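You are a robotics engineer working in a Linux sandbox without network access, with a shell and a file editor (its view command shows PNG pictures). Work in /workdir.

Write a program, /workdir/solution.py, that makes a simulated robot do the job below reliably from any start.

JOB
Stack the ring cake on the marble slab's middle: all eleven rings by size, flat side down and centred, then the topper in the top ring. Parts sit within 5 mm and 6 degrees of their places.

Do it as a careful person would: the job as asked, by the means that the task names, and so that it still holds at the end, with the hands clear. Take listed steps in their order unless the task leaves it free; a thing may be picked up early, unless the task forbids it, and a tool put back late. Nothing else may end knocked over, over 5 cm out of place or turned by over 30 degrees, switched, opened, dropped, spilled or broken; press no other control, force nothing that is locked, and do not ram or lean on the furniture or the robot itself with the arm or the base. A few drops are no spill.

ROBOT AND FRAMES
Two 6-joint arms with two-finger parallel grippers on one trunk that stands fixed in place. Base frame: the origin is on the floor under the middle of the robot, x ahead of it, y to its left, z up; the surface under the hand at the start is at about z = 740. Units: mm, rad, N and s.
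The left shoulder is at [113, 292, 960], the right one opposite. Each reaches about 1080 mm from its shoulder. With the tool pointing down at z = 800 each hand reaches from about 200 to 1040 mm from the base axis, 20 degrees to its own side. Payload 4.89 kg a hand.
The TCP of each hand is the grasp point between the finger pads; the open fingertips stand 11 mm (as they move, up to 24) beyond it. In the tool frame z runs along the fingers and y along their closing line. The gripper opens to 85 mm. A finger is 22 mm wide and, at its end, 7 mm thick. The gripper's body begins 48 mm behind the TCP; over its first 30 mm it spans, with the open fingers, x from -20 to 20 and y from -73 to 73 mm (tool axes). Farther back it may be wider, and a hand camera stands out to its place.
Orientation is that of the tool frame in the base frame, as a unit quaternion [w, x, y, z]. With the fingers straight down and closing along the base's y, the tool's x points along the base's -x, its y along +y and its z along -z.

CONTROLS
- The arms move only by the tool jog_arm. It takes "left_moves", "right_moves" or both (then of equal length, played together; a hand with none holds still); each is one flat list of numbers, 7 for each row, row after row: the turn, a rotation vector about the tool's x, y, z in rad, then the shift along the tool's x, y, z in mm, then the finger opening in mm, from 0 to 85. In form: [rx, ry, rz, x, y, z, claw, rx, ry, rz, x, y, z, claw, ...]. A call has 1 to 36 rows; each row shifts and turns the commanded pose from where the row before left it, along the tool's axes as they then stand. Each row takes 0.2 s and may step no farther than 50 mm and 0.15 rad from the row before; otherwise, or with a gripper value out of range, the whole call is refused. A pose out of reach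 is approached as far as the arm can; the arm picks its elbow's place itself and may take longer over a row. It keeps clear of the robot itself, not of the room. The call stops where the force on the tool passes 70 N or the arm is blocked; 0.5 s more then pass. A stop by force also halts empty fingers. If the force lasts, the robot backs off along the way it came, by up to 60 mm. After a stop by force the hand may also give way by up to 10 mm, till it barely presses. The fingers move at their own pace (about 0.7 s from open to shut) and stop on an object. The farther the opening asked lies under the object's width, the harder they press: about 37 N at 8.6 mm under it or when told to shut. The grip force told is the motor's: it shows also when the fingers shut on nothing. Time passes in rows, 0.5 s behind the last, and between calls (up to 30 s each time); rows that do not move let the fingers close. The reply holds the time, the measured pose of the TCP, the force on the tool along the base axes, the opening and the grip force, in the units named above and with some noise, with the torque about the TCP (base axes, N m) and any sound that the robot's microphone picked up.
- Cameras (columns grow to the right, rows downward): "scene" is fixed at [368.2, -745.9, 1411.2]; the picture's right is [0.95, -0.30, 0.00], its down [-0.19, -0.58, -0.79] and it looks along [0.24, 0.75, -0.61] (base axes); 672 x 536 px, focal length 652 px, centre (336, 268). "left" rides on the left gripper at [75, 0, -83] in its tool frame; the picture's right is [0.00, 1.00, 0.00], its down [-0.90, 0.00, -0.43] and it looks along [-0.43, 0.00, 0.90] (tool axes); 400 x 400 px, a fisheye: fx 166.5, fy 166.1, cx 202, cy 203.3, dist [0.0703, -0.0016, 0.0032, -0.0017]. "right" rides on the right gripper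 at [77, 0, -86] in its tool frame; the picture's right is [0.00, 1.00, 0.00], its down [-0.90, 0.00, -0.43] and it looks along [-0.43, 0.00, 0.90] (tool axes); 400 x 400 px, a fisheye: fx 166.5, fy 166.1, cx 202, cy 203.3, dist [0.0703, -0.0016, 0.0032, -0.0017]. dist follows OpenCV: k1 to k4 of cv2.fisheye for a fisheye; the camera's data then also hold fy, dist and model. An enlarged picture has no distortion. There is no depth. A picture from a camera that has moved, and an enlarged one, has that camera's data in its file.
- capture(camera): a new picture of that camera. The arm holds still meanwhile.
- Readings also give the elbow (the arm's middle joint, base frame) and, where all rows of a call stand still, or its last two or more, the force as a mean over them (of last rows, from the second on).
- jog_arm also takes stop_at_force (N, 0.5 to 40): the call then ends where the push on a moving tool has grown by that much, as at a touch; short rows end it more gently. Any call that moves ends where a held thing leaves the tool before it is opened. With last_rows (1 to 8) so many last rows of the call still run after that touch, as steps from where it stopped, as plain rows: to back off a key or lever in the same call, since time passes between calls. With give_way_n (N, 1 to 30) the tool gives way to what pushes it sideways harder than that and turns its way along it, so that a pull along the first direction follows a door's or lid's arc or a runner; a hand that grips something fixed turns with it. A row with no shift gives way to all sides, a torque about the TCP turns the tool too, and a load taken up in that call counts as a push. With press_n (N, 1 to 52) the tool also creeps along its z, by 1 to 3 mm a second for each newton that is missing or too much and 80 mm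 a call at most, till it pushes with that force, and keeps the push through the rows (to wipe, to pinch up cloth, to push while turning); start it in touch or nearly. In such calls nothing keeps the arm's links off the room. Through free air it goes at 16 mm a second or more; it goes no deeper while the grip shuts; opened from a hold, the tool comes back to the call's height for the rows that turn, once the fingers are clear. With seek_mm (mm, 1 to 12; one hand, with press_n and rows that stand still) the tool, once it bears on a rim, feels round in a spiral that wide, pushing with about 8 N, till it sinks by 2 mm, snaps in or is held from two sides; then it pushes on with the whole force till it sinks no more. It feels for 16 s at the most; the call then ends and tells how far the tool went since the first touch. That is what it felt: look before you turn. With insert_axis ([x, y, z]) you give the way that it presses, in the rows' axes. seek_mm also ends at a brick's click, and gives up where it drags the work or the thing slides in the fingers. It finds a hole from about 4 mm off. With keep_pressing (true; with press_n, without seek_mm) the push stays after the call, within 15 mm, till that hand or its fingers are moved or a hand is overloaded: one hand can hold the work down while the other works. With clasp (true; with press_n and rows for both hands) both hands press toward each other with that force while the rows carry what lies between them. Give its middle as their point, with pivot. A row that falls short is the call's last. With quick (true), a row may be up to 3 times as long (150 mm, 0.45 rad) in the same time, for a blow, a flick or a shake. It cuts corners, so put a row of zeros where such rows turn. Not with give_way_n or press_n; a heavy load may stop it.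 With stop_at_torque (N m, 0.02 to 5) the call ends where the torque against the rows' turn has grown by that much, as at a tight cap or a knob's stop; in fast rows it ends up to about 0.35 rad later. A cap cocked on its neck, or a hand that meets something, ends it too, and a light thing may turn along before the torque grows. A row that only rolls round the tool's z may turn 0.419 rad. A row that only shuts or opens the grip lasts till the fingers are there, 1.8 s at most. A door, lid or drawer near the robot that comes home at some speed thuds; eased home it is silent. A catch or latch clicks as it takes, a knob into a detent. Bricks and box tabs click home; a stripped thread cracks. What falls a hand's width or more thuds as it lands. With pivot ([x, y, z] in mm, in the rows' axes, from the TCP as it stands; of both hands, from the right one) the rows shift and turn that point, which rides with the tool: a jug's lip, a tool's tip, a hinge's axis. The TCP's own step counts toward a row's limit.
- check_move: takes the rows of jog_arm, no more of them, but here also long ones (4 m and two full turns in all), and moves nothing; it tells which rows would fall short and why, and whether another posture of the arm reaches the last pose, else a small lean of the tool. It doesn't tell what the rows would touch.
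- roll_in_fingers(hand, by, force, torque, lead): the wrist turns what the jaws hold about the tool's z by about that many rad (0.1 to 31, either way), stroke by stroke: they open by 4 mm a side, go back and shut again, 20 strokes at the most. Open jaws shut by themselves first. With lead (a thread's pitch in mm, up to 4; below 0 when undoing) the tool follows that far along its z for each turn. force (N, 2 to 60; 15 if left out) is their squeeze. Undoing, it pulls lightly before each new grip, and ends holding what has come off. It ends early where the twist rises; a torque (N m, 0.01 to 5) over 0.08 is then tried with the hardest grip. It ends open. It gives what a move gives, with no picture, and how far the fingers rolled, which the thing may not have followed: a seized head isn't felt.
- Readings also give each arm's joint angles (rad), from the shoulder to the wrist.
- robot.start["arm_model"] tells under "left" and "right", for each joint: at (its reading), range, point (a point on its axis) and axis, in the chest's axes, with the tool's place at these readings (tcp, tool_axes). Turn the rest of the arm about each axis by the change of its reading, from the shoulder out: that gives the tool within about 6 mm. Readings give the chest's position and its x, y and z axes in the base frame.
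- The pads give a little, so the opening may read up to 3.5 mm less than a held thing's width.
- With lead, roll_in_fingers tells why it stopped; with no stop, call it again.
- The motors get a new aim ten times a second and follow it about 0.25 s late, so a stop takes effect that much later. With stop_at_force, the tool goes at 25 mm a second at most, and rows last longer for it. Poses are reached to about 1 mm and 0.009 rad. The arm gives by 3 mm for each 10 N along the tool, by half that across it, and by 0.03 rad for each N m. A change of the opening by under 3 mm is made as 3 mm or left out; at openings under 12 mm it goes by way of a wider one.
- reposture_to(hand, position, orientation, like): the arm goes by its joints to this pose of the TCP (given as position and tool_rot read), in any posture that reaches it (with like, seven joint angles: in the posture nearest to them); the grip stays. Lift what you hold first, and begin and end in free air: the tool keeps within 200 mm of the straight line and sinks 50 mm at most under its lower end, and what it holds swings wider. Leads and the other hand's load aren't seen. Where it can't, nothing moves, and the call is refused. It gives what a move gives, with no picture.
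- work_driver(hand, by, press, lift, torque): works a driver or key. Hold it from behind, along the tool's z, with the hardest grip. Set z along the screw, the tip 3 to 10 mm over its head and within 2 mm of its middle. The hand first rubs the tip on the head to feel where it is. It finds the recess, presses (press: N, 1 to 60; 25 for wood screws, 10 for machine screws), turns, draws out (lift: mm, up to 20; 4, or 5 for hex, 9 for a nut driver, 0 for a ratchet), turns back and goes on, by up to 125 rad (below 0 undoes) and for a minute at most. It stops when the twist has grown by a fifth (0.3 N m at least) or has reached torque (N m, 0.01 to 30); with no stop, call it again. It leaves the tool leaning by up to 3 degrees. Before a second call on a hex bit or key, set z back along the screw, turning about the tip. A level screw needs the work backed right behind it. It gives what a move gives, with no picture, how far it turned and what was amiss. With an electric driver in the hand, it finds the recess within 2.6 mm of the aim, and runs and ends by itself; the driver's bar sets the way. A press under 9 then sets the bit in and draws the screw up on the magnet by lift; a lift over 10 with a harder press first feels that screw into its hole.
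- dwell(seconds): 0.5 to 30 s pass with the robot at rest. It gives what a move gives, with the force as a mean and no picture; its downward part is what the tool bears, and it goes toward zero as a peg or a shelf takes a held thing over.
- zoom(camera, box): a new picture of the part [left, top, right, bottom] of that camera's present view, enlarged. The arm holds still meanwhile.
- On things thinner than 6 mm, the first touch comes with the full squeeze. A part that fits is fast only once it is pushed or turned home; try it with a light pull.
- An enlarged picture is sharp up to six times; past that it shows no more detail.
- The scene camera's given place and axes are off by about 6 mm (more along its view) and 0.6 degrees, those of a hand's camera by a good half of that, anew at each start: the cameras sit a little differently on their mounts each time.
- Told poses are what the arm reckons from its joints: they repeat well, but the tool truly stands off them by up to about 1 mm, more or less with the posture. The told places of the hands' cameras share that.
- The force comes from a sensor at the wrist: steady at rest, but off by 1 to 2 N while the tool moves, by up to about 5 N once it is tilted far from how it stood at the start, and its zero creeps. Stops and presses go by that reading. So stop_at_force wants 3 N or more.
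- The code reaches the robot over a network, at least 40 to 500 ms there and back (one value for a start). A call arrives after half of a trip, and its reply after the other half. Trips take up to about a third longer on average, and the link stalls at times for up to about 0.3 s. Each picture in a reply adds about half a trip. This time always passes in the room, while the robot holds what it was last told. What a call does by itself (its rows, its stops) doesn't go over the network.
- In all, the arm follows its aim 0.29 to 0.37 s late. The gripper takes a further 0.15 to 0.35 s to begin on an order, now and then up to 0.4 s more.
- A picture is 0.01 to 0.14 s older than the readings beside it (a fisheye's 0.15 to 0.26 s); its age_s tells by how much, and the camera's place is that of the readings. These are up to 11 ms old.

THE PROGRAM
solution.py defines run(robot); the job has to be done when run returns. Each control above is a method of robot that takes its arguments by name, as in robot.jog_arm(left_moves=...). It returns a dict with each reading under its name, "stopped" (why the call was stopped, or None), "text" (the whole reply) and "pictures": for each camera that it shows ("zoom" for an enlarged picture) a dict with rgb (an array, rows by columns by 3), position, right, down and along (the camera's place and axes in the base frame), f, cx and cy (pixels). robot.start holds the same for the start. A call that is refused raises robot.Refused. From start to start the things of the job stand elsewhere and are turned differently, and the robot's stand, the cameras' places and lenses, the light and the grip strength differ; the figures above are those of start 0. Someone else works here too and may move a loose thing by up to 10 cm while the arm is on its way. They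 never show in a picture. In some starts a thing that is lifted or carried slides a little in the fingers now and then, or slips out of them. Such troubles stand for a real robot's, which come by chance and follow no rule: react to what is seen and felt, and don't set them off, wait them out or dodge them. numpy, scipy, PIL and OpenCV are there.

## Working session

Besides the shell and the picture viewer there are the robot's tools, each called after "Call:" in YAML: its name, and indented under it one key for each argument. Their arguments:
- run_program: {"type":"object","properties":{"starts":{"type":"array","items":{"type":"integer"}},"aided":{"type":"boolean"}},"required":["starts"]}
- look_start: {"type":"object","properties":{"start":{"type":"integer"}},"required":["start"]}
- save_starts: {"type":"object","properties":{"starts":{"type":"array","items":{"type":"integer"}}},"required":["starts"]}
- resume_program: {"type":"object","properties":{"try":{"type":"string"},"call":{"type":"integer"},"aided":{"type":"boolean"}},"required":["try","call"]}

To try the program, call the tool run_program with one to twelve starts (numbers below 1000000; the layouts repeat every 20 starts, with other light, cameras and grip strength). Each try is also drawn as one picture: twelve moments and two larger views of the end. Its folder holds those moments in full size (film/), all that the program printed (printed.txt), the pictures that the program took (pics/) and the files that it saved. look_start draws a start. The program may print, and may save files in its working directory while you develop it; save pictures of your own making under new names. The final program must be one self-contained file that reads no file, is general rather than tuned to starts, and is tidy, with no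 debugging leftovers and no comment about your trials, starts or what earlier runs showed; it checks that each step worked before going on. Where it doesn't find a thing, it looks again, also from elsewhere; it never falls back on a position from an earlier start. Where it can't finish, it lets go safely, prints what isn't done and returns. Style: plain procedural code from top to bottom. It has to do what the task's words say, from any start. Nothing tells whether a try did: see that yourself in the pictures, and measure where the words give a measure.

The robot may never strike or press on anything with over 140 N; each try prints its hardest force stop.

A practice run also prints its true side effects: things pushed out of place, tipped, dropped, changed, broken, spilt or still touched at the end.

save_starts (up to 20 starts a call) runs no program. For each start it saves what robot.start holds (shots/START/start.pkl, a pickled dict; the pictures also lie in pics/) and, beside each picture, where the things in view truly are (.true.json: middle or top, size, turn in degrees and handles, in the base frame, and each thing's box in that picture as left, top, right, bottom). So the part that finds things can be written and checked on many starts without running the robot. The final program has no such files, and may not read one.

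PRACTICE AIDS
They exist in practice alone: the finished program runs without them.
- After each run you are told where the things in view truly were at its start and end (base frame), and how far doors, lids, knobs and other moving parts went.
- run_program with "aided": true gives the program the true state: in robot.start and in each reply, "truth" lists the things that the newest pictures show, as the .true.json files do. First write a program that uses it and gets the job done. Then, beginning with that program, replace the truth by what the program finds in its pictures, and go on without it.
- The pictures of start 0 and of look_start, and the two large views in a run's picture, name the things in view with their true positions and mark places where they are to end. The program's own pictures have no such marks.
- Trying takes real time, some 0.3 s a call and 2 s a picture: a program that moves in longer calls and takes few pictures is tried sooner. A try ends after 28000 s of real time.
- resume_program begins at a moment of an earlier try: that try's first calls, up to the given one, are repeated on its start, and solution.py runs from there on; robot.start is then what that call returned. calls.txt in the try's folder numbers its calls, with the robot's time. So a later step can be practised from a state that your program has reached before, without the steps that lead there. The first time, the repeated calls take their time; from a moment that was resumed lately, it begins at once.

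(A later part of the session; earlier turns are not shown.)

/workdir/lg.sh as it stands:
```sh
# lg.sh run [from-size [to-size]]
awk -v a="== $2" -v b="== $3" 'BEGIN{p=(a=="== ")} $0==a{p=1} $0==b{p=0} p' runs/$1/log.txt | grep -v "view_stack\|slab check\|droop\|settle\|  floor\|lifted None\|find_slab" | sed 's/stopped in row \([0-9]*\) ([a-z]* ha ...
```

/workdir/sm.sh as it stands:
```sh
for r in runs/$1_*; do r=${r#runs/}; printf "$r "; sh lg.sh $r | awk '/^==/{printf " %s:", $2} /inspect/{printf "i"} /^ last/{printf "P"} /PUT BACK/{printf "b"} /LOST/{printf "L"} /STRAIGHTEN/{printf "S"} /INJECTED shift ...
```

Call:
run_program:
  starts: [117,118,119,120,121,122,123,124,125,126]
  aided: true

```text
start 117: the program ran to its end; ended at 910 s after 459 calls; force stops 0; side effects: none; picture: runs/068_start117/film.png
truly, at the start (base frame, mm): marble cake slab middle [741.0, -19.0, 749.0], turned -89.0 degrees; cake ring middle [846.0, 319.0, 752.0], turned 87.0 degrees; cake ring middle [848.0, -371.0, 752.0], turned 130.0 degrees; cake ring middle [715.0, 196.0, 752.0], turned 167.0 degrees; cake ring middle [718.0, -231.0, 752.0], turned -150.0 degrees; cake ring middle [864.0, -221.0, 752.0], turned -110.0 degrees; cake ring middle [862.0, 168.0, 752.0], turned -73.0 degrees; cake ring middle [713.0, -405.0, 752.0], turned -30.0 degrees; cake ring middle [702.0, 357.0, 752.0], turned 7.0 degrees; cake ring middle [846.0, 319.0, 752.0], turned 47.0 degrees; cake ring middle [848.0, -371.0, 752.0], turned 90.0 degrees; cake ring middle [715.0, 196.0, 752.0], turned 127.0 degrees; chocolate topper middle [663.0, -321.0, 765.0], turned 90.0 degrees; black baking sheet middle [788.0, -305.0, 744.0], turned -90.0 degrees; grey baking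 sheet middle [785.0, 262.0, 744.0], turned -93.0 degrees
truly, at the end (base frame, mm): marble cake slab middle [741.0, -19.0, 749.0], turned -89.0 degrees; cake ring middle [740.0, -20.0, 766.0], turned 87.0 degrees; cake ring middle [741.0, -19.0, 782.0], turned 132.0 degrees; cake ring middle [739.0, -20.0, 798.0], turned 167.0 degrees; cake ring middle [740.0, -20.0, 814.0], turned -149.0 degrees; cake ring middle [742.0, -20.0, 830.0], turned -110.0 degrees; cake ring middle [740.0, -19.0, 846.0], turned -72.0 degrees; cake ring middle [739.0, -20.0, 862.0], turned -30.0 degrees; cake ring middle [740.0, -19.0, 878.0], turned 7.0 degrees; cake ring middle [741.0, -21.0, 894.0], turned 45.0 degrees; cake ring middle [741.0, -21.0, 910.0], turned 90.0 degrees; cake ring middle [740.0, -19.0, 926.0], turned 127.0 degrees; chocolate topper middle [740.0, -19.0, 943.0], turned 89.0 degrees; grey baking sheet middle [785.0, 262.0, 744.0], turned -93.0 degrees
The cake is stacked.

start 118: the program ran to its end; ended at 759 s after 395 calls; force stops 0; side effects: none; picture: runs/068_start118/film.png
truly, at the start (base frame, mm): marble cake slab middle [622.0, -10.0, 749.0], turned 2.0 degrees; cake ring middle [759.0, 323.0, 752.0], turned 90.0 degrees; cake ring middle [748.0, -371.0, 752.0], turned 130.0 degrees; cake ring middle [635.0, 193.0, 752.0], turned 170.0 degrees; cake ring middle [618.0, -231.0, 752.0], turned -150.0 degrees; cake ring middle [764.0, -221.0, 752.0], turned -110.0 degrees; cake ring middle [783.0, 174.0, 752.0], turned -70.0 degrees; cake ring middle [613.0, -405.0, 752.0], turned -30.0 degrees; cake ring middle [613.0, 353.0, 752.0], turned 10.0 degrees; cake ring middle [759.0, 323.0, 752.0], turned 50.0 degrees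; cake ring middle [748.0, -371.0, 752.0], turned 90.0 degrees; cake ring middle [635.0, 193.0, 752.0], turned 130.0 degrees; chocolate topper middle [563.0, -321.0, 765.0], turned 90.0 degrees; black baking sheet middle [688.0, -305.0, 744.0], turned -90.0 degrees; grey baking sheet middle [701.0, 263.0, 744.0], turned -90.0 degrees
truly, at the end (base frame, mm): marble cake slab middle [622.0, -10.0, 749.0], turned 2.0 degrees; cake ring middle [624.0, -10.0, 766.0], turned 89.0 degrees; cake ring middle [620.0, -10.0, 782.0], turned 130.0 degrees; cake ring middle [623.0, -10.0, 798.0], turned 170.0 degrees; cake ring middle [621.0, -10.0, 814.0], turned -150.0 degrees; cake ring middle [621.0, -9.0, 830.0], turned -108.0 degrees; cake ring middle [623.0, -9.0, 846.0], turned -71.0 degrees; cake ring middle [621.0, -9.0, 862.0], turned -30.0 degrees; cake ring middle [622.0, -9.0, 878.0], turned 10.0 degrees; cake ring middle [622.0, -9.0, 894.0], turned 46.0 degrees; cake ring middle [619.0, -9.0, 910.0], turned 91.0 degrees; cake ring middle [623.0, -9.0, 926.0], turned 125.0 degrees; chocolate topper middle [623.0, -9.0, 943.0], turned 89.0 degrees; grey baking sheet middle [701.0, 263.0, 744.0], turned -90.0 degrees; black baking sheet middle [688.0, -305.0, 744.0], turned -90.0 degrees
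The cake is stacked.

start 119: the program ran to its end; ended at 899 s after 460 calls; force stops 0; side effects: none; picture: runs/068_start119/film.png
truly, at the start (base frame, mm): marble cake slab middle [703.0, 96.0, 749.0], turned -88.0 degrees; cake ring middle [796.0, 425.0, 752.0], turned 90.0 degrees; cake ring middle [765.0, -280.0, 752.0], turned 119.0 degrees; cake ring middle [672.0, 295.0, 752.0], turned 170.0 degrees; cake ring middle [665.0, -117.0, 752.0], turned -161.0 degrees; cake ring middle [810.0, -136.0, 752.0], turned -121.0 degrees; cake ring middle [820.0, 275.0, 752.0], turned -70.0 degrees; cake ring middle [626.0, -287.0, 752.0], turned -41.0 degrees; cake ring middle [650.0, 455.0, 752.0], turned 10.0 degrees; cake ring middle [796.0, 425.0, 752.0], turned 50.0 degrees; cake ring middle [765.0, -280.0, 752.0], turned 79.0 degrees; cake ring middle [672.0, 295.0, 752.0], turned 130.0 degrees; chocolate topper middle [594.0, -195.0, 765.0], turned 79.0 degrees; black baking sheet middle [719.0, -204.0, 744.0], turned -101.0 degrees; grey baking sheet middle [738.0, 365.0, 744.0], turned -90.0 degrees
truly, at the end (base frame, mm): marble cake slab middle [703.0, 96.0, 749.0], turned -88.0 degrees; cake ring middle [702.0, 96.0, 766.0], turned 91.0 degrees; cake ring middle [703.0, 95.0, 782.0], turned 119.0 degrees; cake ring middle [703.0, 97.0, 798.0], turned 170.0 degrees; cake ring middle [704.0, 95.0, 814.0], turned -161.0 degrees; cake ring middle [703.0, 96.0, 830.0], turned -122.0 degrees; cake ring middle [705.0, 96.0, 846.0], turned -68.0 degrees; cake ring middle [702.0, 96.0, 862.0], turned -41.0 degrees; cake ring middle [705.0, 97.0, 878.0], turned 10.0 degrees; cake ring middle [703.0, 96.0, 894.0], turned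 49.0 degrees; cake ring middle [701.0, 95.0, 910.0], turned 79.0 degrees; cake ring middle [704.0, 96.0, 926.0], turned 130.0 degrees; chocolate topper middle [704.0, 97.0, 943.0], turned 80.0 degrees; grey baking sheet middle [738.0, 365.0, 744.0], turned -90.0 degrees; black baking sheet middle [719.0, -204.0, 744.0], turned -101.0 degrees; yellow prep bowl middle [646.0, -663.0, 764.0], turned 90.0 degrees
The cake is stacked.

start 120: the program ran to its end; ended at 722 s after 394 calls; force stops 0; side effects: none; picture: runs/068_start120/film.png
truly, at the start (base frame, mm): marble cake slab middle [552.0, 62.0, 749.0], turned -91.0 degrees; cake ring middle [680.0, 432.0, 752.0], turned 94.0 degrees; cake ring middle [698.0, -271.0, 752.0], turned 130.0 degrees; cake ring middle [565.0, 294.0, 752.0], turned 174.0 degrees; cake ring middle [568.0, -131.0, 752.0], turned -150.0 degrees; cake ring middle [714.0, -121.0, 752.0], turned -110.0 degrees; cake ring middle [714.0, 284.0, 752.0], turned -66.0 degrees; cake ring middle [563.0, -305.0, 752.0], turned -30.0 degrees; cake ring middle [533.0, 453.0, 752.0], turned 14.0 degrees; cake ring middle [680.0, 432.0, 752.0], turned 54.0 degrees; cake ring middle [698.0, -271.0, 752.0], turned 90.0 degrees; cake ring middle [565.0, 294.0, 752.0], turned 134.0 degrees; chocolate topper middle [513.0, -221.0, 765.0], turned 90.0 degrees; grey baking sheet middle [626.0, 369.0, 744.0], turned -86.0 degrees; black baking sheet middle [638.0, -205.0, 744.0], turned -90.0 degrees; ring cake leaflet middle [917.0, 95.0, 873.0], turned -89.0 degrees
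truly, at the end (base frame, mm): marble cake slab middle [552.0, 62.0, 749.0], turned -91.0 degrees; cake ring middle [551.0, 63.0, 766.0], turned 95.0 degrees; cake ring middle [552.0, 61.0, 782.0], turned 131.0 degrees; cake ring middle [552.0, 63.0, 798.0], turned 174.0 degrees; cake ring middle [553.0, 61.0, 814.0], turned -149.0 degrees; cake ring middle [553.0, 61.0, 830.0], turned -110.0 degrees; cake ring middle [552.0, 64.0, 846.0], turned -66.0 degrees; cake ring middle [553.0, 61.0, 862.0], turned -29.0 degrees; cake ring middle [554.0, 63.0, 878.0], turned 14.0 degrees; cake ring middle [552.0, 62.0, 894.0], turned 53.0 degrees; cake ring middle [553.0, 60.0, 910.0], turned 90.0 degrees; cake ring middle [552.0, 63.0, 926.0], turned 132.0 degrees; chocolate topper middle [553.0, 63.0, 943.0], turned 90.0 degrees; grey baking sheet middle [626.0, 369.0, 744.0], turned -86.0 degrees; black baking sheet middle [638.0, -205.0, 744.0], turned -90.0 degrees; yellow prep bowl middle [546.0, -663.0, 764.0], turned 90.0 degrees
The cake is stacked.

start 121: the program ran to its end; ended at 842 s after 403 calls; force stops 0; side effects: none; picture: runs/068_start121/film.png
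truly, at the start (base frame, mm): marble cake slab middle [626.0, 20.0, 749.0], turned -87.0 degrees; cake ring middle [746.0, 375.0, 752.0], turned 90.0 degrees; cake ring middle [748.0, -321.0, 752.0], turned 130.0 degrees; cake ring middle [622.0, 245.0, 752.0], turned 170.0 degrees; cake ring middle [618.0, -181.0, 752.0], turned -150.0 degrees; cake ring middle [764.0, -171.0, 752.0], turned -110.0 degrees; cake ring middle [770.0, 225.0, 752.0], turned -70.0 degrees; cake ring middle [613.0, -355.0, 752.0], turned -30.0 degrees; cake ring middle [600.0, 405.0, 752.0], turned 10.0 degrees; cake ring middle [746.0, 375.0, 752.0], turned 50.0 degrees; cake ring middle [748.0, -321.0, 752.0], turned 90.0 degrees; cake ring middle [622.0, 245.0, 752.0], turned 130.0 degrees; chocolate topper middle [563.0, -271.0, 765.0], turned 90.0 degrees; grey baking sheet middle [688.0, 315.0, 744.0], turned -90.0 degrees; black baking sheet middle [688.0, -255.0, 744.0], turned -90.0 degrees
truly, at the end (base frame, mm): marble cake slab middle [626.0, 20.0, 749.0], turned -87.0 degrees; cake ring middle [627.0, 21.0, 766.0], turned 92.0 degrees; cake ring middle [626.0, 21.0, 782.0], turned 131.0 degrees; cake ring middle [626.0, 20.0, 798.0], turned 171.0 degrees; cake ring middle [627.0, 21.0, 814.0], turned -149.0 degrees; cake ring middle [625.0, 21.0, 830.0], turned -109.0 degrees; cake ring middle [626.0, 20.0, 846.0], turned -72.0 degrees; cake ring middle [627.0, 21.0, 862.0], turned -30.0 degrees; cake ring middle [628.0, 19.0, 878.0], turned 11.0 degrees; cake ring middle [625.0, 20.0, 894.0], turned 50.0 degrees; cake ring middle [626.0, 20.0, 910.0], turned 94.0 degrees; cake ring middle [625.0, 20.0, 926.0], turned 131.0 degrees; chocolate topper middle [626.0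, 20.0, 943.0], turned 91.0 degrees; grey baking sheet middle [688.0, 315.0, 744.0], turned -90.0 degrees; black baking sheet middle [688.0, -255.0, 744.0], turned -90.0 degrees
The cake is stacked.

start 122: the program ran to its end; ended at 772 s after 397 calls; force stops 0; side effects: none; picture: runs/068_start122/film.png
truly, at the start (base frame, mm): marble cake slab middle [599.0, -29.0, 749.0], turned -95.0 degrees; cake ring middle [742.0, 319.0, 752.0], turned 90.0 degrees; cake ring middle [748.0, -371.0, 752.0], turned 130.0 degrees; cake ring middle [619.0, 188.0, 752.0], turned 170.0 degrees; cake ring middle [618.0, -231.0, 752.0], turned -150.0 degrees; cake ring middle [764.0, -221.0, 752.0], turned -110.0 degrees; cake ring middle [767.0, 169.0, 752.0], turned -70.0 degrees; cake ring middle [613.0, -405.0, 752.0], turned -30.0 degrees; cake ring middle [597.0, 366.0, 752.0], turned -110.0 degrees; cake ring middle [742.0, 319.0, 752.0], turned 50.0 degrees; cake ring middle [748.0, -371.0, 752.0], turned 90.0 degrees; cake ring middle [619.0, 188.0, 752.0], turned 130.0 degrees; chocolate topper middle [563.0, -321.0, 765.0], turned 90.0 degrees; grey baking sheet middle [684.0, 258.0, 744.0], turned -90.0 degrees; black baking sheet middle [688.0, -305.0, 744.0], turned -90.0 degrees
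truly, at the end (base frame, mm): marble cake slab middle [599.0, -29.0, 749.0], turned -95.0 degrees; cake ring middle [599.0, -29.0, 766.0], turned 90.0 degrees; cake ring middle [600.0, -29.0, 782.0], turned 129.0 degrees; cake ring middle [599.0, -28.0, 798.0], turned 171.0 degrees; cake ring middle [600.0, -29.0, 814.0], turned -149.0 degrees; cake ring middle [600.0, -29.0, 830.0], turned -111.0 degrees; cake ring middle [600.0, -28.0, 846.0], turned -70.0 degrees; cake ring middle [598.0, -30.0, 862.0], turned -29.0 degrees; cake ring middle [598.0, -28.0, 878.0], turned -110.0 degrees; cake ring middle [599.0, -28.0, 894.0], turned 50.0 degrees; cake ring middle [600.0, -29.0, 910.0], turned 90.0 degrees; cake ring middle [601.0, -30.0, 926.0], turned 131.0 degrees; chocolate topper middle [601.0, -30.0, 943.0], turned 90.0 degrees; grey baking sheet middle [684.0, 258.0, 744.0], turned -90.0 degrees; black baking sheet middle [688.0, -305.0, 744.0], turned -90.0 degrees
The cake is stacked.

start 123: the program ran to its end; ended at 792 s after 415 calls; force stops 0; side effects: none; picture: runs/068_start123/film.png
truly, at the start (base frame, mm): marble cake slab middle [622.0, 24.0, 749.0], turned -86.0 degrees; cake ring middle [736.0, 392.0, 752.0], turned 93.0 degrees; cake ring middle [750.0, -330.0, 752.0], turned 129.0 degrees; cake ring middle [619.0, 255.0, 752.0], turned 173.0 degrees; cake ring middle [624.0, -187.0, 752.0], turned -151.0 degrees; cake ring middle [770.0, -181.0, 752.0], turned -111.0 degrees; cake ring middle [768.0, 243.0, 752.0], turned -67.0 degrees; cake ring middle [614.0, -361.0, 752.0], turned -31.0 degrees; cake ring middle [588.0, 414.0, 752.0], turned 13.0 degrees; cake ring middle [736.0, 392.0, 752.0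], turned 53.0 degrees; cake ring middle [750.0, -330.0, 752.0], turned 89.0 degrees; cake ring middle [619.0, 255.0, 752.0], turned 133.0 degrees; chocolate topper middle [566.0, -275.0, 765.0], turned 89.0 degrees; grey baking sheet middle [681.0, 329.0, 744.0], turned -87.0 degrees; black baking sheet middle [692.0, -263.0, 744.0], turned -91.0 degrees
truly, at the end (base frame, mm): marble cake slab middle [622.0, 24.0, 749.0], turned -86.0 degrees; cake ring middle [622.0, 24.0, 766.0], turned 93.0 degrees; cake ring middle [620.0, 23.0, 782.0], turned 129.0 degrees; cake ring middle [624.0, 22.0, 798.0], turned 173.0 degrees; cake ring middle [622.0, 24.0, 814.0], turned -151.0 degrees; cake ring middle [621.0, 24.0, 830.0], turned -112.0 degrees; cake ring middle [623.0, 23.0, 846.0], turned -68.0 degrees; cake ring middle [621.0, 25.0, 862.0], turned -32.0 degrees; cake ring middle [622.0, 23.0, 878.0], turned 13.0 degrees; cake ring middle [624.0, 23.0, 894.0], turned 54.0 degrees; cake ring middle [622.0, 24.0, 910.0], turned 89.0 degrees; cake ring middle [621.0, 23.0, 926.0], turned 133.0 degrees; chocolate topper middle [622.0, 22.0, 943.0], turned 89.0 degrees; grey baking sheet middle [681.0, 329.0, 744.0], turned -87.0 degrees; black baking sheet middle [692.0, -263.0, 744.0], turned -91.0 degrees
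The cake is stacked.

start 124: the program ran to its end; ended at 376 s after 181 calls; force stops 0; side effects: cake ring1 broken; picture: runs/068_start124/film.png
truly, at the start (base frame, mm): marble cake slab middle [549.0, 81.0, 749.0], turned -100.0 degrees; cake ring middle [700.0, 439.0, 752.0], turned 90.0 degrees; cake ring middle [698.0, -271.0, 752.0], turned 130.0 degrees; cake ring middle [576.0, 309.0, 752.0], turned 170.0 degrees; cake ring middle [568.0, -131.0, 752.0], turned -150.0 degrees; cake ring middle [714.0, -121.0, 752.0], turned -110.0 degrees; cake ring middle [723.0, 289.0, 752.0], turned -70.0 degrees; cake ring middle [563.0, -305.0, 752.0], turned -30.0 degrees; cake ring middle [552.0, 495.0, 752.0], turned -11.0 degrees; cake ring middle [700.0, 439.0, 752.0], turned 50.0 degrees; cake ring middle [698.0, -271.0, 752.0], turned 90.0 degrees; cake ring middle [576.0, 309.0, 752.0], turned 130.0 degrees; chocolate topper middle [513.0, -221.0, 765.0], turned 90.0 degrees; grey baking sheet middle [642.0, 379.0, 744.0], turned -90.0 degrees; black baking sheet middle [638.0, -205.0, 744.0], turned -90.0 degrees
truly, at the end (base frame, mm): marble cake slab middle [549.0, 81.0, 749.0], turned -100.0 degrees; cake ring middle [548.0, 80.0, 766.0], turned 91.0 degrees; cake ring middle [698.0, -271.0, 752.0], turned 130.0 degrees; cake ring middle [576.0, 309.0, 752.0], turned 170.0 degrees; cake ring middle [568.0, -131.0, 752.0], turned -150.0 degrees; cake ring middle [714.0, -121.0, 752.0], turned -110.0 degrees; cake ring middle [723.0, 289.0, 752.0], turned -70.0 degrees; cake ring middle [563.0, -305.0, 752.0], turned -30.0 degrees; cake ring middle [552.0, 495.0, 752.0], turned -11.0 degrees; cake ring middle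 [700.0, 439.0, 752.0], turned 50.0 degrees; cake ring middle [699.0, -270.0, 752.0], turned 90.0 degrees; cake ring middle [576.0, 309.0, 752.0], turned 130.0 degrees; chocolate topper middle [513.0, -221.0, 765.0], turned 90.0 degrees; grey baking sheet middle [642.0, 379.0, 744.0], turned -90.0 degrees; black baking sheet middle [638.0, -205.0, 744.0], turned -90.0 degrees; yellow prep bowl middle [546.0, -663.0, 764.0], turned 90.0 degrees
Not finished: a part could not be found or seated. Not stacked: 140 mm ring, 130 mm ring, 120 mm ring, 110 mm ring, 100 mm ring, 90 mm ring, 80 mm ring, 70 mm ring, 60 mm ring, 50 mm ring, topper.

start 125: the program ran to its end; ended at 932 s after 483 calls; force stops 0; side effects: none; picture: runs/068_start125/film.png
truly, at the start (base frame, mm): marble cake slab middle [592.0, -10.0, 749.0], turned -90.0 degrees; cake ring middle [746.0, 325.0, 752.0], turned 90.0 degrees; cake ring middle [743.0, -375.0, 752.0], turned 128.0 degrees; cake ring middle [622.0, 195.0, 752.0], turned 170.0 degrees; cake ring middle [619.0, -230.0, 752.0], turned -152.0 degrees; cake ring middle [765.0, -226.0, 752.0], turned -112.0 degrees; cake ring middle [770.0, 175.0, 752.0], turned -70.0 degrees; cake ring middle [607.0, -404.0, 752.0], turned -32.0 degrees; cake ring middle [600.0, 355.0, 752.0], turned 10.0 degrees; cake ring middle [746.0, 325.0, 752.0], turned 50.0 degrees; cake ring middle [743.0, -375.0, 752.0], turned 88.0 degrees; cake ring middle [622.0, 195.0, 752.0], turned 130.0 degrees; chocolate topper middle [560.0, -318.0, 765.0], turned 88.0 degrees; grey baking sheet middle [688.0, 265.0, 744.0], turned -90.0 degrees; black baking sheet middle [686.0, -307.0, 744.0], turned -92.0 degrees
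truly, at the end (base frame, mm): marble cake slab middle [592.0, -10.0, 749.0], turned -90.0 degrees; cake ring middle [590.0, -10.0, 766.0], turned 88.0 degrees; cake ring middle [593.0, -8.0, 782.0], turned 118.0 degrees; cake ring middle [592.0, -10.0, 798.0], turned 173.0 degrees; cake ring middle [592.0, -9.0, 814.0], turned -148.0 degrees; cake ring middle [593.0, -8.0, 830.0], turned -112.0 degrees; cake ring middle [592.0, -10.0, 846.0], turned -71.0 degrees; cake ring middle [591.0, -8.0, 862.0], turned -32.0 degrees; cake ring middle [593.0, -10.0, 878.0], turned 10.0 degrees; cake ring middle [592.0, -11.0, 894.0], turned 49.0 degrees; cake ring middle [592.0, -9.0, 910.0], turned 88.0 degrees; cake ring middle [592.0, -10.0, 926.0], turned 130.0 degrees; chocolate topper middle [593.0, -10.0, 943.0], turned 92.0 degrees; grey baking sheet middle [688.0, 265.0, 744.0], turned -90.0 degrees; black baking sheet middle [686.0, -307.0, 744.0], turned -92.0 degrees
The cake is stacked.

start 126: the program ran to its end; ended at 937 s after 443 calls; force stops 0; side effects: none; picture: runs/068_start126/film.png
truly, at the start (base frame, mm): marble cake slab middle [751.0, -24.0, 749.0], turned -80.0 degrees; cake ring middle [845.0, 339.0, 752.0], turned 88.0 degrees; cake ring middle [848.0, -371.0, 752.0], turned 130.0 degrees; cake ring middle [718.0, 213.0, 752.0], turned 168.0 degrees; cake ring middle [718.0, -231.0, 752.0], turned -150.0 degrees; cake ring middle [864.0, -221.0, 752.0], turned -110.0 degrees; cake ring middle [883.0, 178.0, 752.0], turned -24.0 degrees; cake ring middle [713.0, -405.0, 752.0], turned -30.0 degrees; cake ring middle [677.0, 380.0, 752.0], turned -59.0 degrees; cake ring middle [845.0, 339.0, 752.0],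 turned 48.0 degrees; cake ring middle [848.0, -371.0, 752.0], turned 90.0 degrees; cake ring middle [718.0, 213.0, 752.0], turned 128.0 degrees; chocolate topper middle [663.0, -321.0, 765.0], turned 90.0 degrees; black baking sheet middle [788.0, -305.0, 744.0], turned -90.0 degrees; grey baking sheet middle [786.0, 281.0, 744.0], turned -92.0 degrees
truly, at the end (base frame, mm): marble cake slab middle [751.0, -24.0, 749.0], turned -80.0 degrees; cake ring middle [752.0, -25.0, 766.0], turned 88.0 degrees; cake ring middle [752.0, -23.0, 782.0], turned 130.0 degrees; cake ring middle [751.0, -23.0, 798.0], turned 168.0 degrees; cake ring middle [752.0, -23.0, 814.0], turned -150.0 degrees; cake ring middle [751.0, -23.0, 830.0], turned -109.0 degrees; cake ring middle [751.0, -24.0, 846.0], turned -24.0 degrees; cake ring middle [753.0, -22.0, 862.0], turned -30.0 degrees; cake ring middle [749.0, -24.0, 878.0], turned -59.0 degrees; cake ring middle [751.0, -24.0, 894.0], turned 48.0 degrees; cake ring middle [752.0, -23.0, 910.0], turned 91.0 degrees; cake ring middle [751.0, -24.0, 926.0], turned 129.0 degrees; chocolate topper middle [751.0, -23.0, 943.0], turned 89.0 degrees; grey baking sheet middle [786.0, 281.0, 744.0], turned -92.0 degrees
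The cake is stacked.
```

```bash
cd /workdir && sh sm.sh 068 && sh lg.sh 068_start124 140 | cut -c1-220 | head -60
```

```text
068_start117  150:iPoblfs. 140:iPobfs. 130:. 120:iP. 110:. 100:!. 90:. 80:. 70:. 60:. 50:. 36:iPos
068_start118  150:. 140:. 130:. 120:. 110:. 100:. 90:. 80:. 70:iP. 60:. 50:. 36:iPos
068_start119  150:. 140:. 130:. 120:. 110:iPbiPb. 100:iPofsiPb. 90:. 80:. 70:. 60:. 50:. 36:iPos
068_start120  150:. 140:. 130:. 120:. 110:. 100:. 90:. 80:. 70:. 60:. 50:. 36:iiPos
068_start121  150:. 140:. 130:. 120:. 110:. 100:iP. 90:. 80:. 70:. 60:. 50:. 36:iPos
068_start122  150:. 140:. 130:. 120:. 110:. 100:. 90:. 80:iP. 70:. 60:. 50:. 36:iPos
068_start123  150:. 140:. 130:. 120:. 110:. 100:iPbiPb. 90:. 80:. 70:. 60:. 50:. 36:iPos
068_start124  150:. 140:iPliiiPiiPiiiiiii GAVEUP
068_start125  150:iPb. 140:. 130:. 120:iPofsSnfsSnfsnfs 110:iPofs. 100:. 90:. 80:. 70:. 60:. 50:. 36:iPos
068_start126 ! 150:. 140:. 130:. 120:. 110:. 100:!. 90:. 80:. 70:. 60:ii. 50:iPl. 36:iPos
== 140
 inspect 140 right [ 698.3 -270.6 743.3] tilt 0.2 wider 0.7 share 1.00 err [ 0.3 0.4 -0.7] tt 0
 last pinch dir 40 ph 0 [-0.3 -0.3 0. ] wider 1.5 share 0.77 err [0. 0.]
 squeeze 13.00 14.00 6.90
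 lifted LEFT8 w21.6 F1.7
 inspect 140 right [ 707.1 -262.5 741.1] tilt 29.0 wider 1.2 share 0.45 err [12. 11. -3.9] tt 0
 inspect: nothing at [711. -98. 756.]
 inspect 140 right [ 705.1 -270.8 730.3] tilt 16.5 wider -1.8 share 0.60 err [ 4.9 0.4 -14. ] tt 0
 last pinch dir 44 ph 4 [-1.5 -1.6 0. ] wider -1.2 share 0.38 err [ 5.6 -1.4]
 inspect 140 right [ 707.4 -262.8 747.7] tilt 30.1 wider -3.4 share 0.46 err [12.6 10.7 2.7] tt 0
 inspect 140 right [ 705.1 -271.7 729. ] tilt 16.7 wider -1.1 share 0.63 err [ 4.8 -0.5 -15.3] tt 0
 last pinch dir 65 ph 3 [0.6 0.2 0. ] wider 0.7 share 0.25 err [ 7.6 -0.4]
 inspect 140 right [ 707.4 -262.7 748.1] tilt 29.5 wider -3.6 share 0.45 err [12.5 10.7 3.1] tt 0
 inspect: nothing at [ 717.2 -100.1 756. ]
 inspect: nothing at [ 716.9 -100.7 756. ]
 inspect: nothing at [711.1 -96.9 756. ]
 inspect: nothing at [717.7 -99.3 756. ]
 inspect: nothing at [601.9 -63.5 799.6]
 inspect 140 right [ 703.1 -265.8 744.4] tilt 29.8 wider -0.8 share 0.45 err [ 2. 2.6 -0.7] tt 0
GAVE UP
clock 376.40 pictures 70
```

```bash
cd /workdir && cat src/a_head.py src/b_move.py
```

```text
"""Stack the ring cake on the middle of the marble slab, then set the topper in the top ring."""
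import cv2
import numpy as np
from scipy.optimize import least_squares
from scipy.spatial.transform import Rotation

# Sizes and heights in mm. A ring is named by its outer diameter.
RINGS = (150, 140, 130, 120, 110, 100, 90, 80, 70, 60, 50)
TOPPER = 36
PARTS = (*RINGS, TOPPER)
WALL = 16.0
RING_HEIGHT = 16.0
TOPPER_HEIGHT = 43.0
PEG = 12.0
SHEET_FLOOR = 744.0
SLAB_TOP = 758.0
SLAB_RADIUS = 90.0

# An outline is (heights, radii, side): side is 1 for an outer face and -1 for a hole.
SLAB_OUTLINE = (np.array([-16.0, -1.0]), np.array([SLAB_RADIUS, SLAB_RADIUS]), 1)

SIDE = {"left": 1.0, "right": -1.0}
SHOULDER = (113.0, 292.0)
UP = np.array([0.0, 0.0, 1.0])
LEVEL = np.eye(3)
FINGER_HALF_WIDTH = 11.0
FINGER_THICKNESS = 7.0
CAMERA_IN_TOOL = np.array([76.0, 0.0, -85.0])
HAND_CORNERS = np.array([[102, 0, -80], [70, 0, -80], [-58, 0, -80], [0, 73, -48], [0, -73, -48],
                         [0, 50, 11], [0, -50, 11], [0, 0, 24]])
PIXEL_BELOW_CAMERA = (202, 129)
LIFT = 35.0

random = np.random.default_rng(0)
readings = {}  # the newest value of each reading
aims = {}      # per hand: the commanded position, axes and opening
mounts = {}    # per hand: shift and turn of its camera against the told mount
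slabs = {}     # per hand: the middle of the slab's top as that arm reckons it
surveys = {}   # per hand: its newest wide view of the table
stacked = {}   # per part on the stack, from the bottom up: how far it sits off its place
last_seen = {}  # per part: where its foot was seen last
attempts = {}  # per part: the places and directions in which it was gripped
loaded = {}    # per hand that carries a part: the grip, and its pose just after the lift

# ---------------------------------------------------------------- moving

def turn(vector):
    return Rotation.from_rotvec(vector).as_matrix()


def pointing_down(yaw=0.0):
    return turn(yaw * UP) @ np.diag([-1.0, 1.0, -1.0])


def measured_pose(hand):
    w, x, y, z = readings[hand + "_tool_rot"]
    position = np.array(readings[hand + "_position"], float)
    return position, Rotation.from_quat([x, y, z, w]).as_matrix()


def tip_reach(opening):
    """How far the fingertips stand beyond the TCP at this opening."""
    return float(np.interp(opening, [0, 16, 30, 40, 50, 60, 70, 85],
                           [24.2, 24.1, 23.3, 22.2, 20.7, 18.6, 16.0, 10.6]))


def overreach(hand, position, axes):
    """About how far a pose lies beyond the arm's reach; below 0 where it is within."""
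    wrist = position - 242 * axes[:, 2] - (60, SIDE[hand] * 420, 960)
    link = np.cross(axes[:, 2], np.cross(UP, wrist))
    return np.linalg.norm(wrist - 100 * link / np.linalg.norm(link)) - 825


def leg(position=None, axes=None, opening=None, step=40.0):
    """One straight piece of a move; what is left out stays as it is."""
    return position, axes, opening, step


def pause(rows):
    return [leg()] * rows


def move(robot, hand, legs, **options):
    """Run the legs in as few calls as possible. Returns why the arm stopped, or None."""
    position, axes, opening = aims[hand]
    rows = []
    for goal, goal_axes, goal_opening, step in legs:
        goal = position if goal is None else np.array(goal, float)
        goal_axes = axes if goal_axes is None else goal_axes
        opening = opening if goal_opening is None else goal_opening
        spin = Rotation.from_matrix(axes.T @ goal_axes).as_rotvec()
        count = int(np.ceil(max(1, np.linalg.norm(goal - position) / step - 1e-6,
                                np.linalg.norm(spin) / 0.14)))
        for _ in range(count):
            shift = axes.T @ (goal - position) / count
            rows.append([float(v) for v in (*(spin / count), *shift, opening)])
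            axes = axes @ turn(spin / count)
        position, axes = goal, goal_axes
    for first in range(0, len(rows), 36):
        batch = rows[first:first + 36]
        readings.update(robot.jog_arm(**{hand + "_moves": sum(batch, [])}, **options))
        if readings["stopped"]:
            aims[hand] = (*measured_pose(hand), batch[-1][6])
            return readings["stopped"]
    aims[hand] = (position, axes, opening)
    if np.linalg.norm(measured_pose(hand)[0] - position) > 5:
        aims[hand] = (*measured_pose(hand), opening)
        return "the pose was not reached"
    return None


def stack_top():
    return SLAB_TOP + RING_HEIGHT * len(stacked) + (15 if TOPPER in stacked else 0)


def way_to(hand, goal, axes, opening=None):
    """Legs that take a hand to the goal over the top of the stack."""
    start = aims[hand][0]
    height = max(stack_top() + 70, min(start[2], goal[2]))
    return [leg([*start[:2], max(start[2], height)]),
            leg([*goal[:2], max(goal[2], height)], axes, opening),
            leg(goal)]


def park(robot, hand):
    goal = np.array([450, SIDE[hand] * 380, max(1000, stack_top() + 70)])
    if np.linalg.norm(aims[hand][0] - goal) > 50:
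        move(robot, hand, way_to(hand, goal, pointing_down()))


def make_room(robot, hand):
    park(robot, "left" if hand == "right" else "right")


def off_stack(hand, points):
    """About how far points lie outside the stack."""
    radius = 80 - np.maximum(points[..., 2] - SLAB_TOP, 0) * 5 / 16
    sideways = np.linalg.norm(points[..., :2] - slabs[hand][:2], axis=-1) - radius
    return np.maximum(sideways, points[..., 2] - stack_top())


def stack_clearance(hand, position, axes):
    """How far the fingers, the knuckles and the camera of a hand stay from the stack."""
    return off_stack(hand, position + HAND_CORNERS @ axes.T).min()
```

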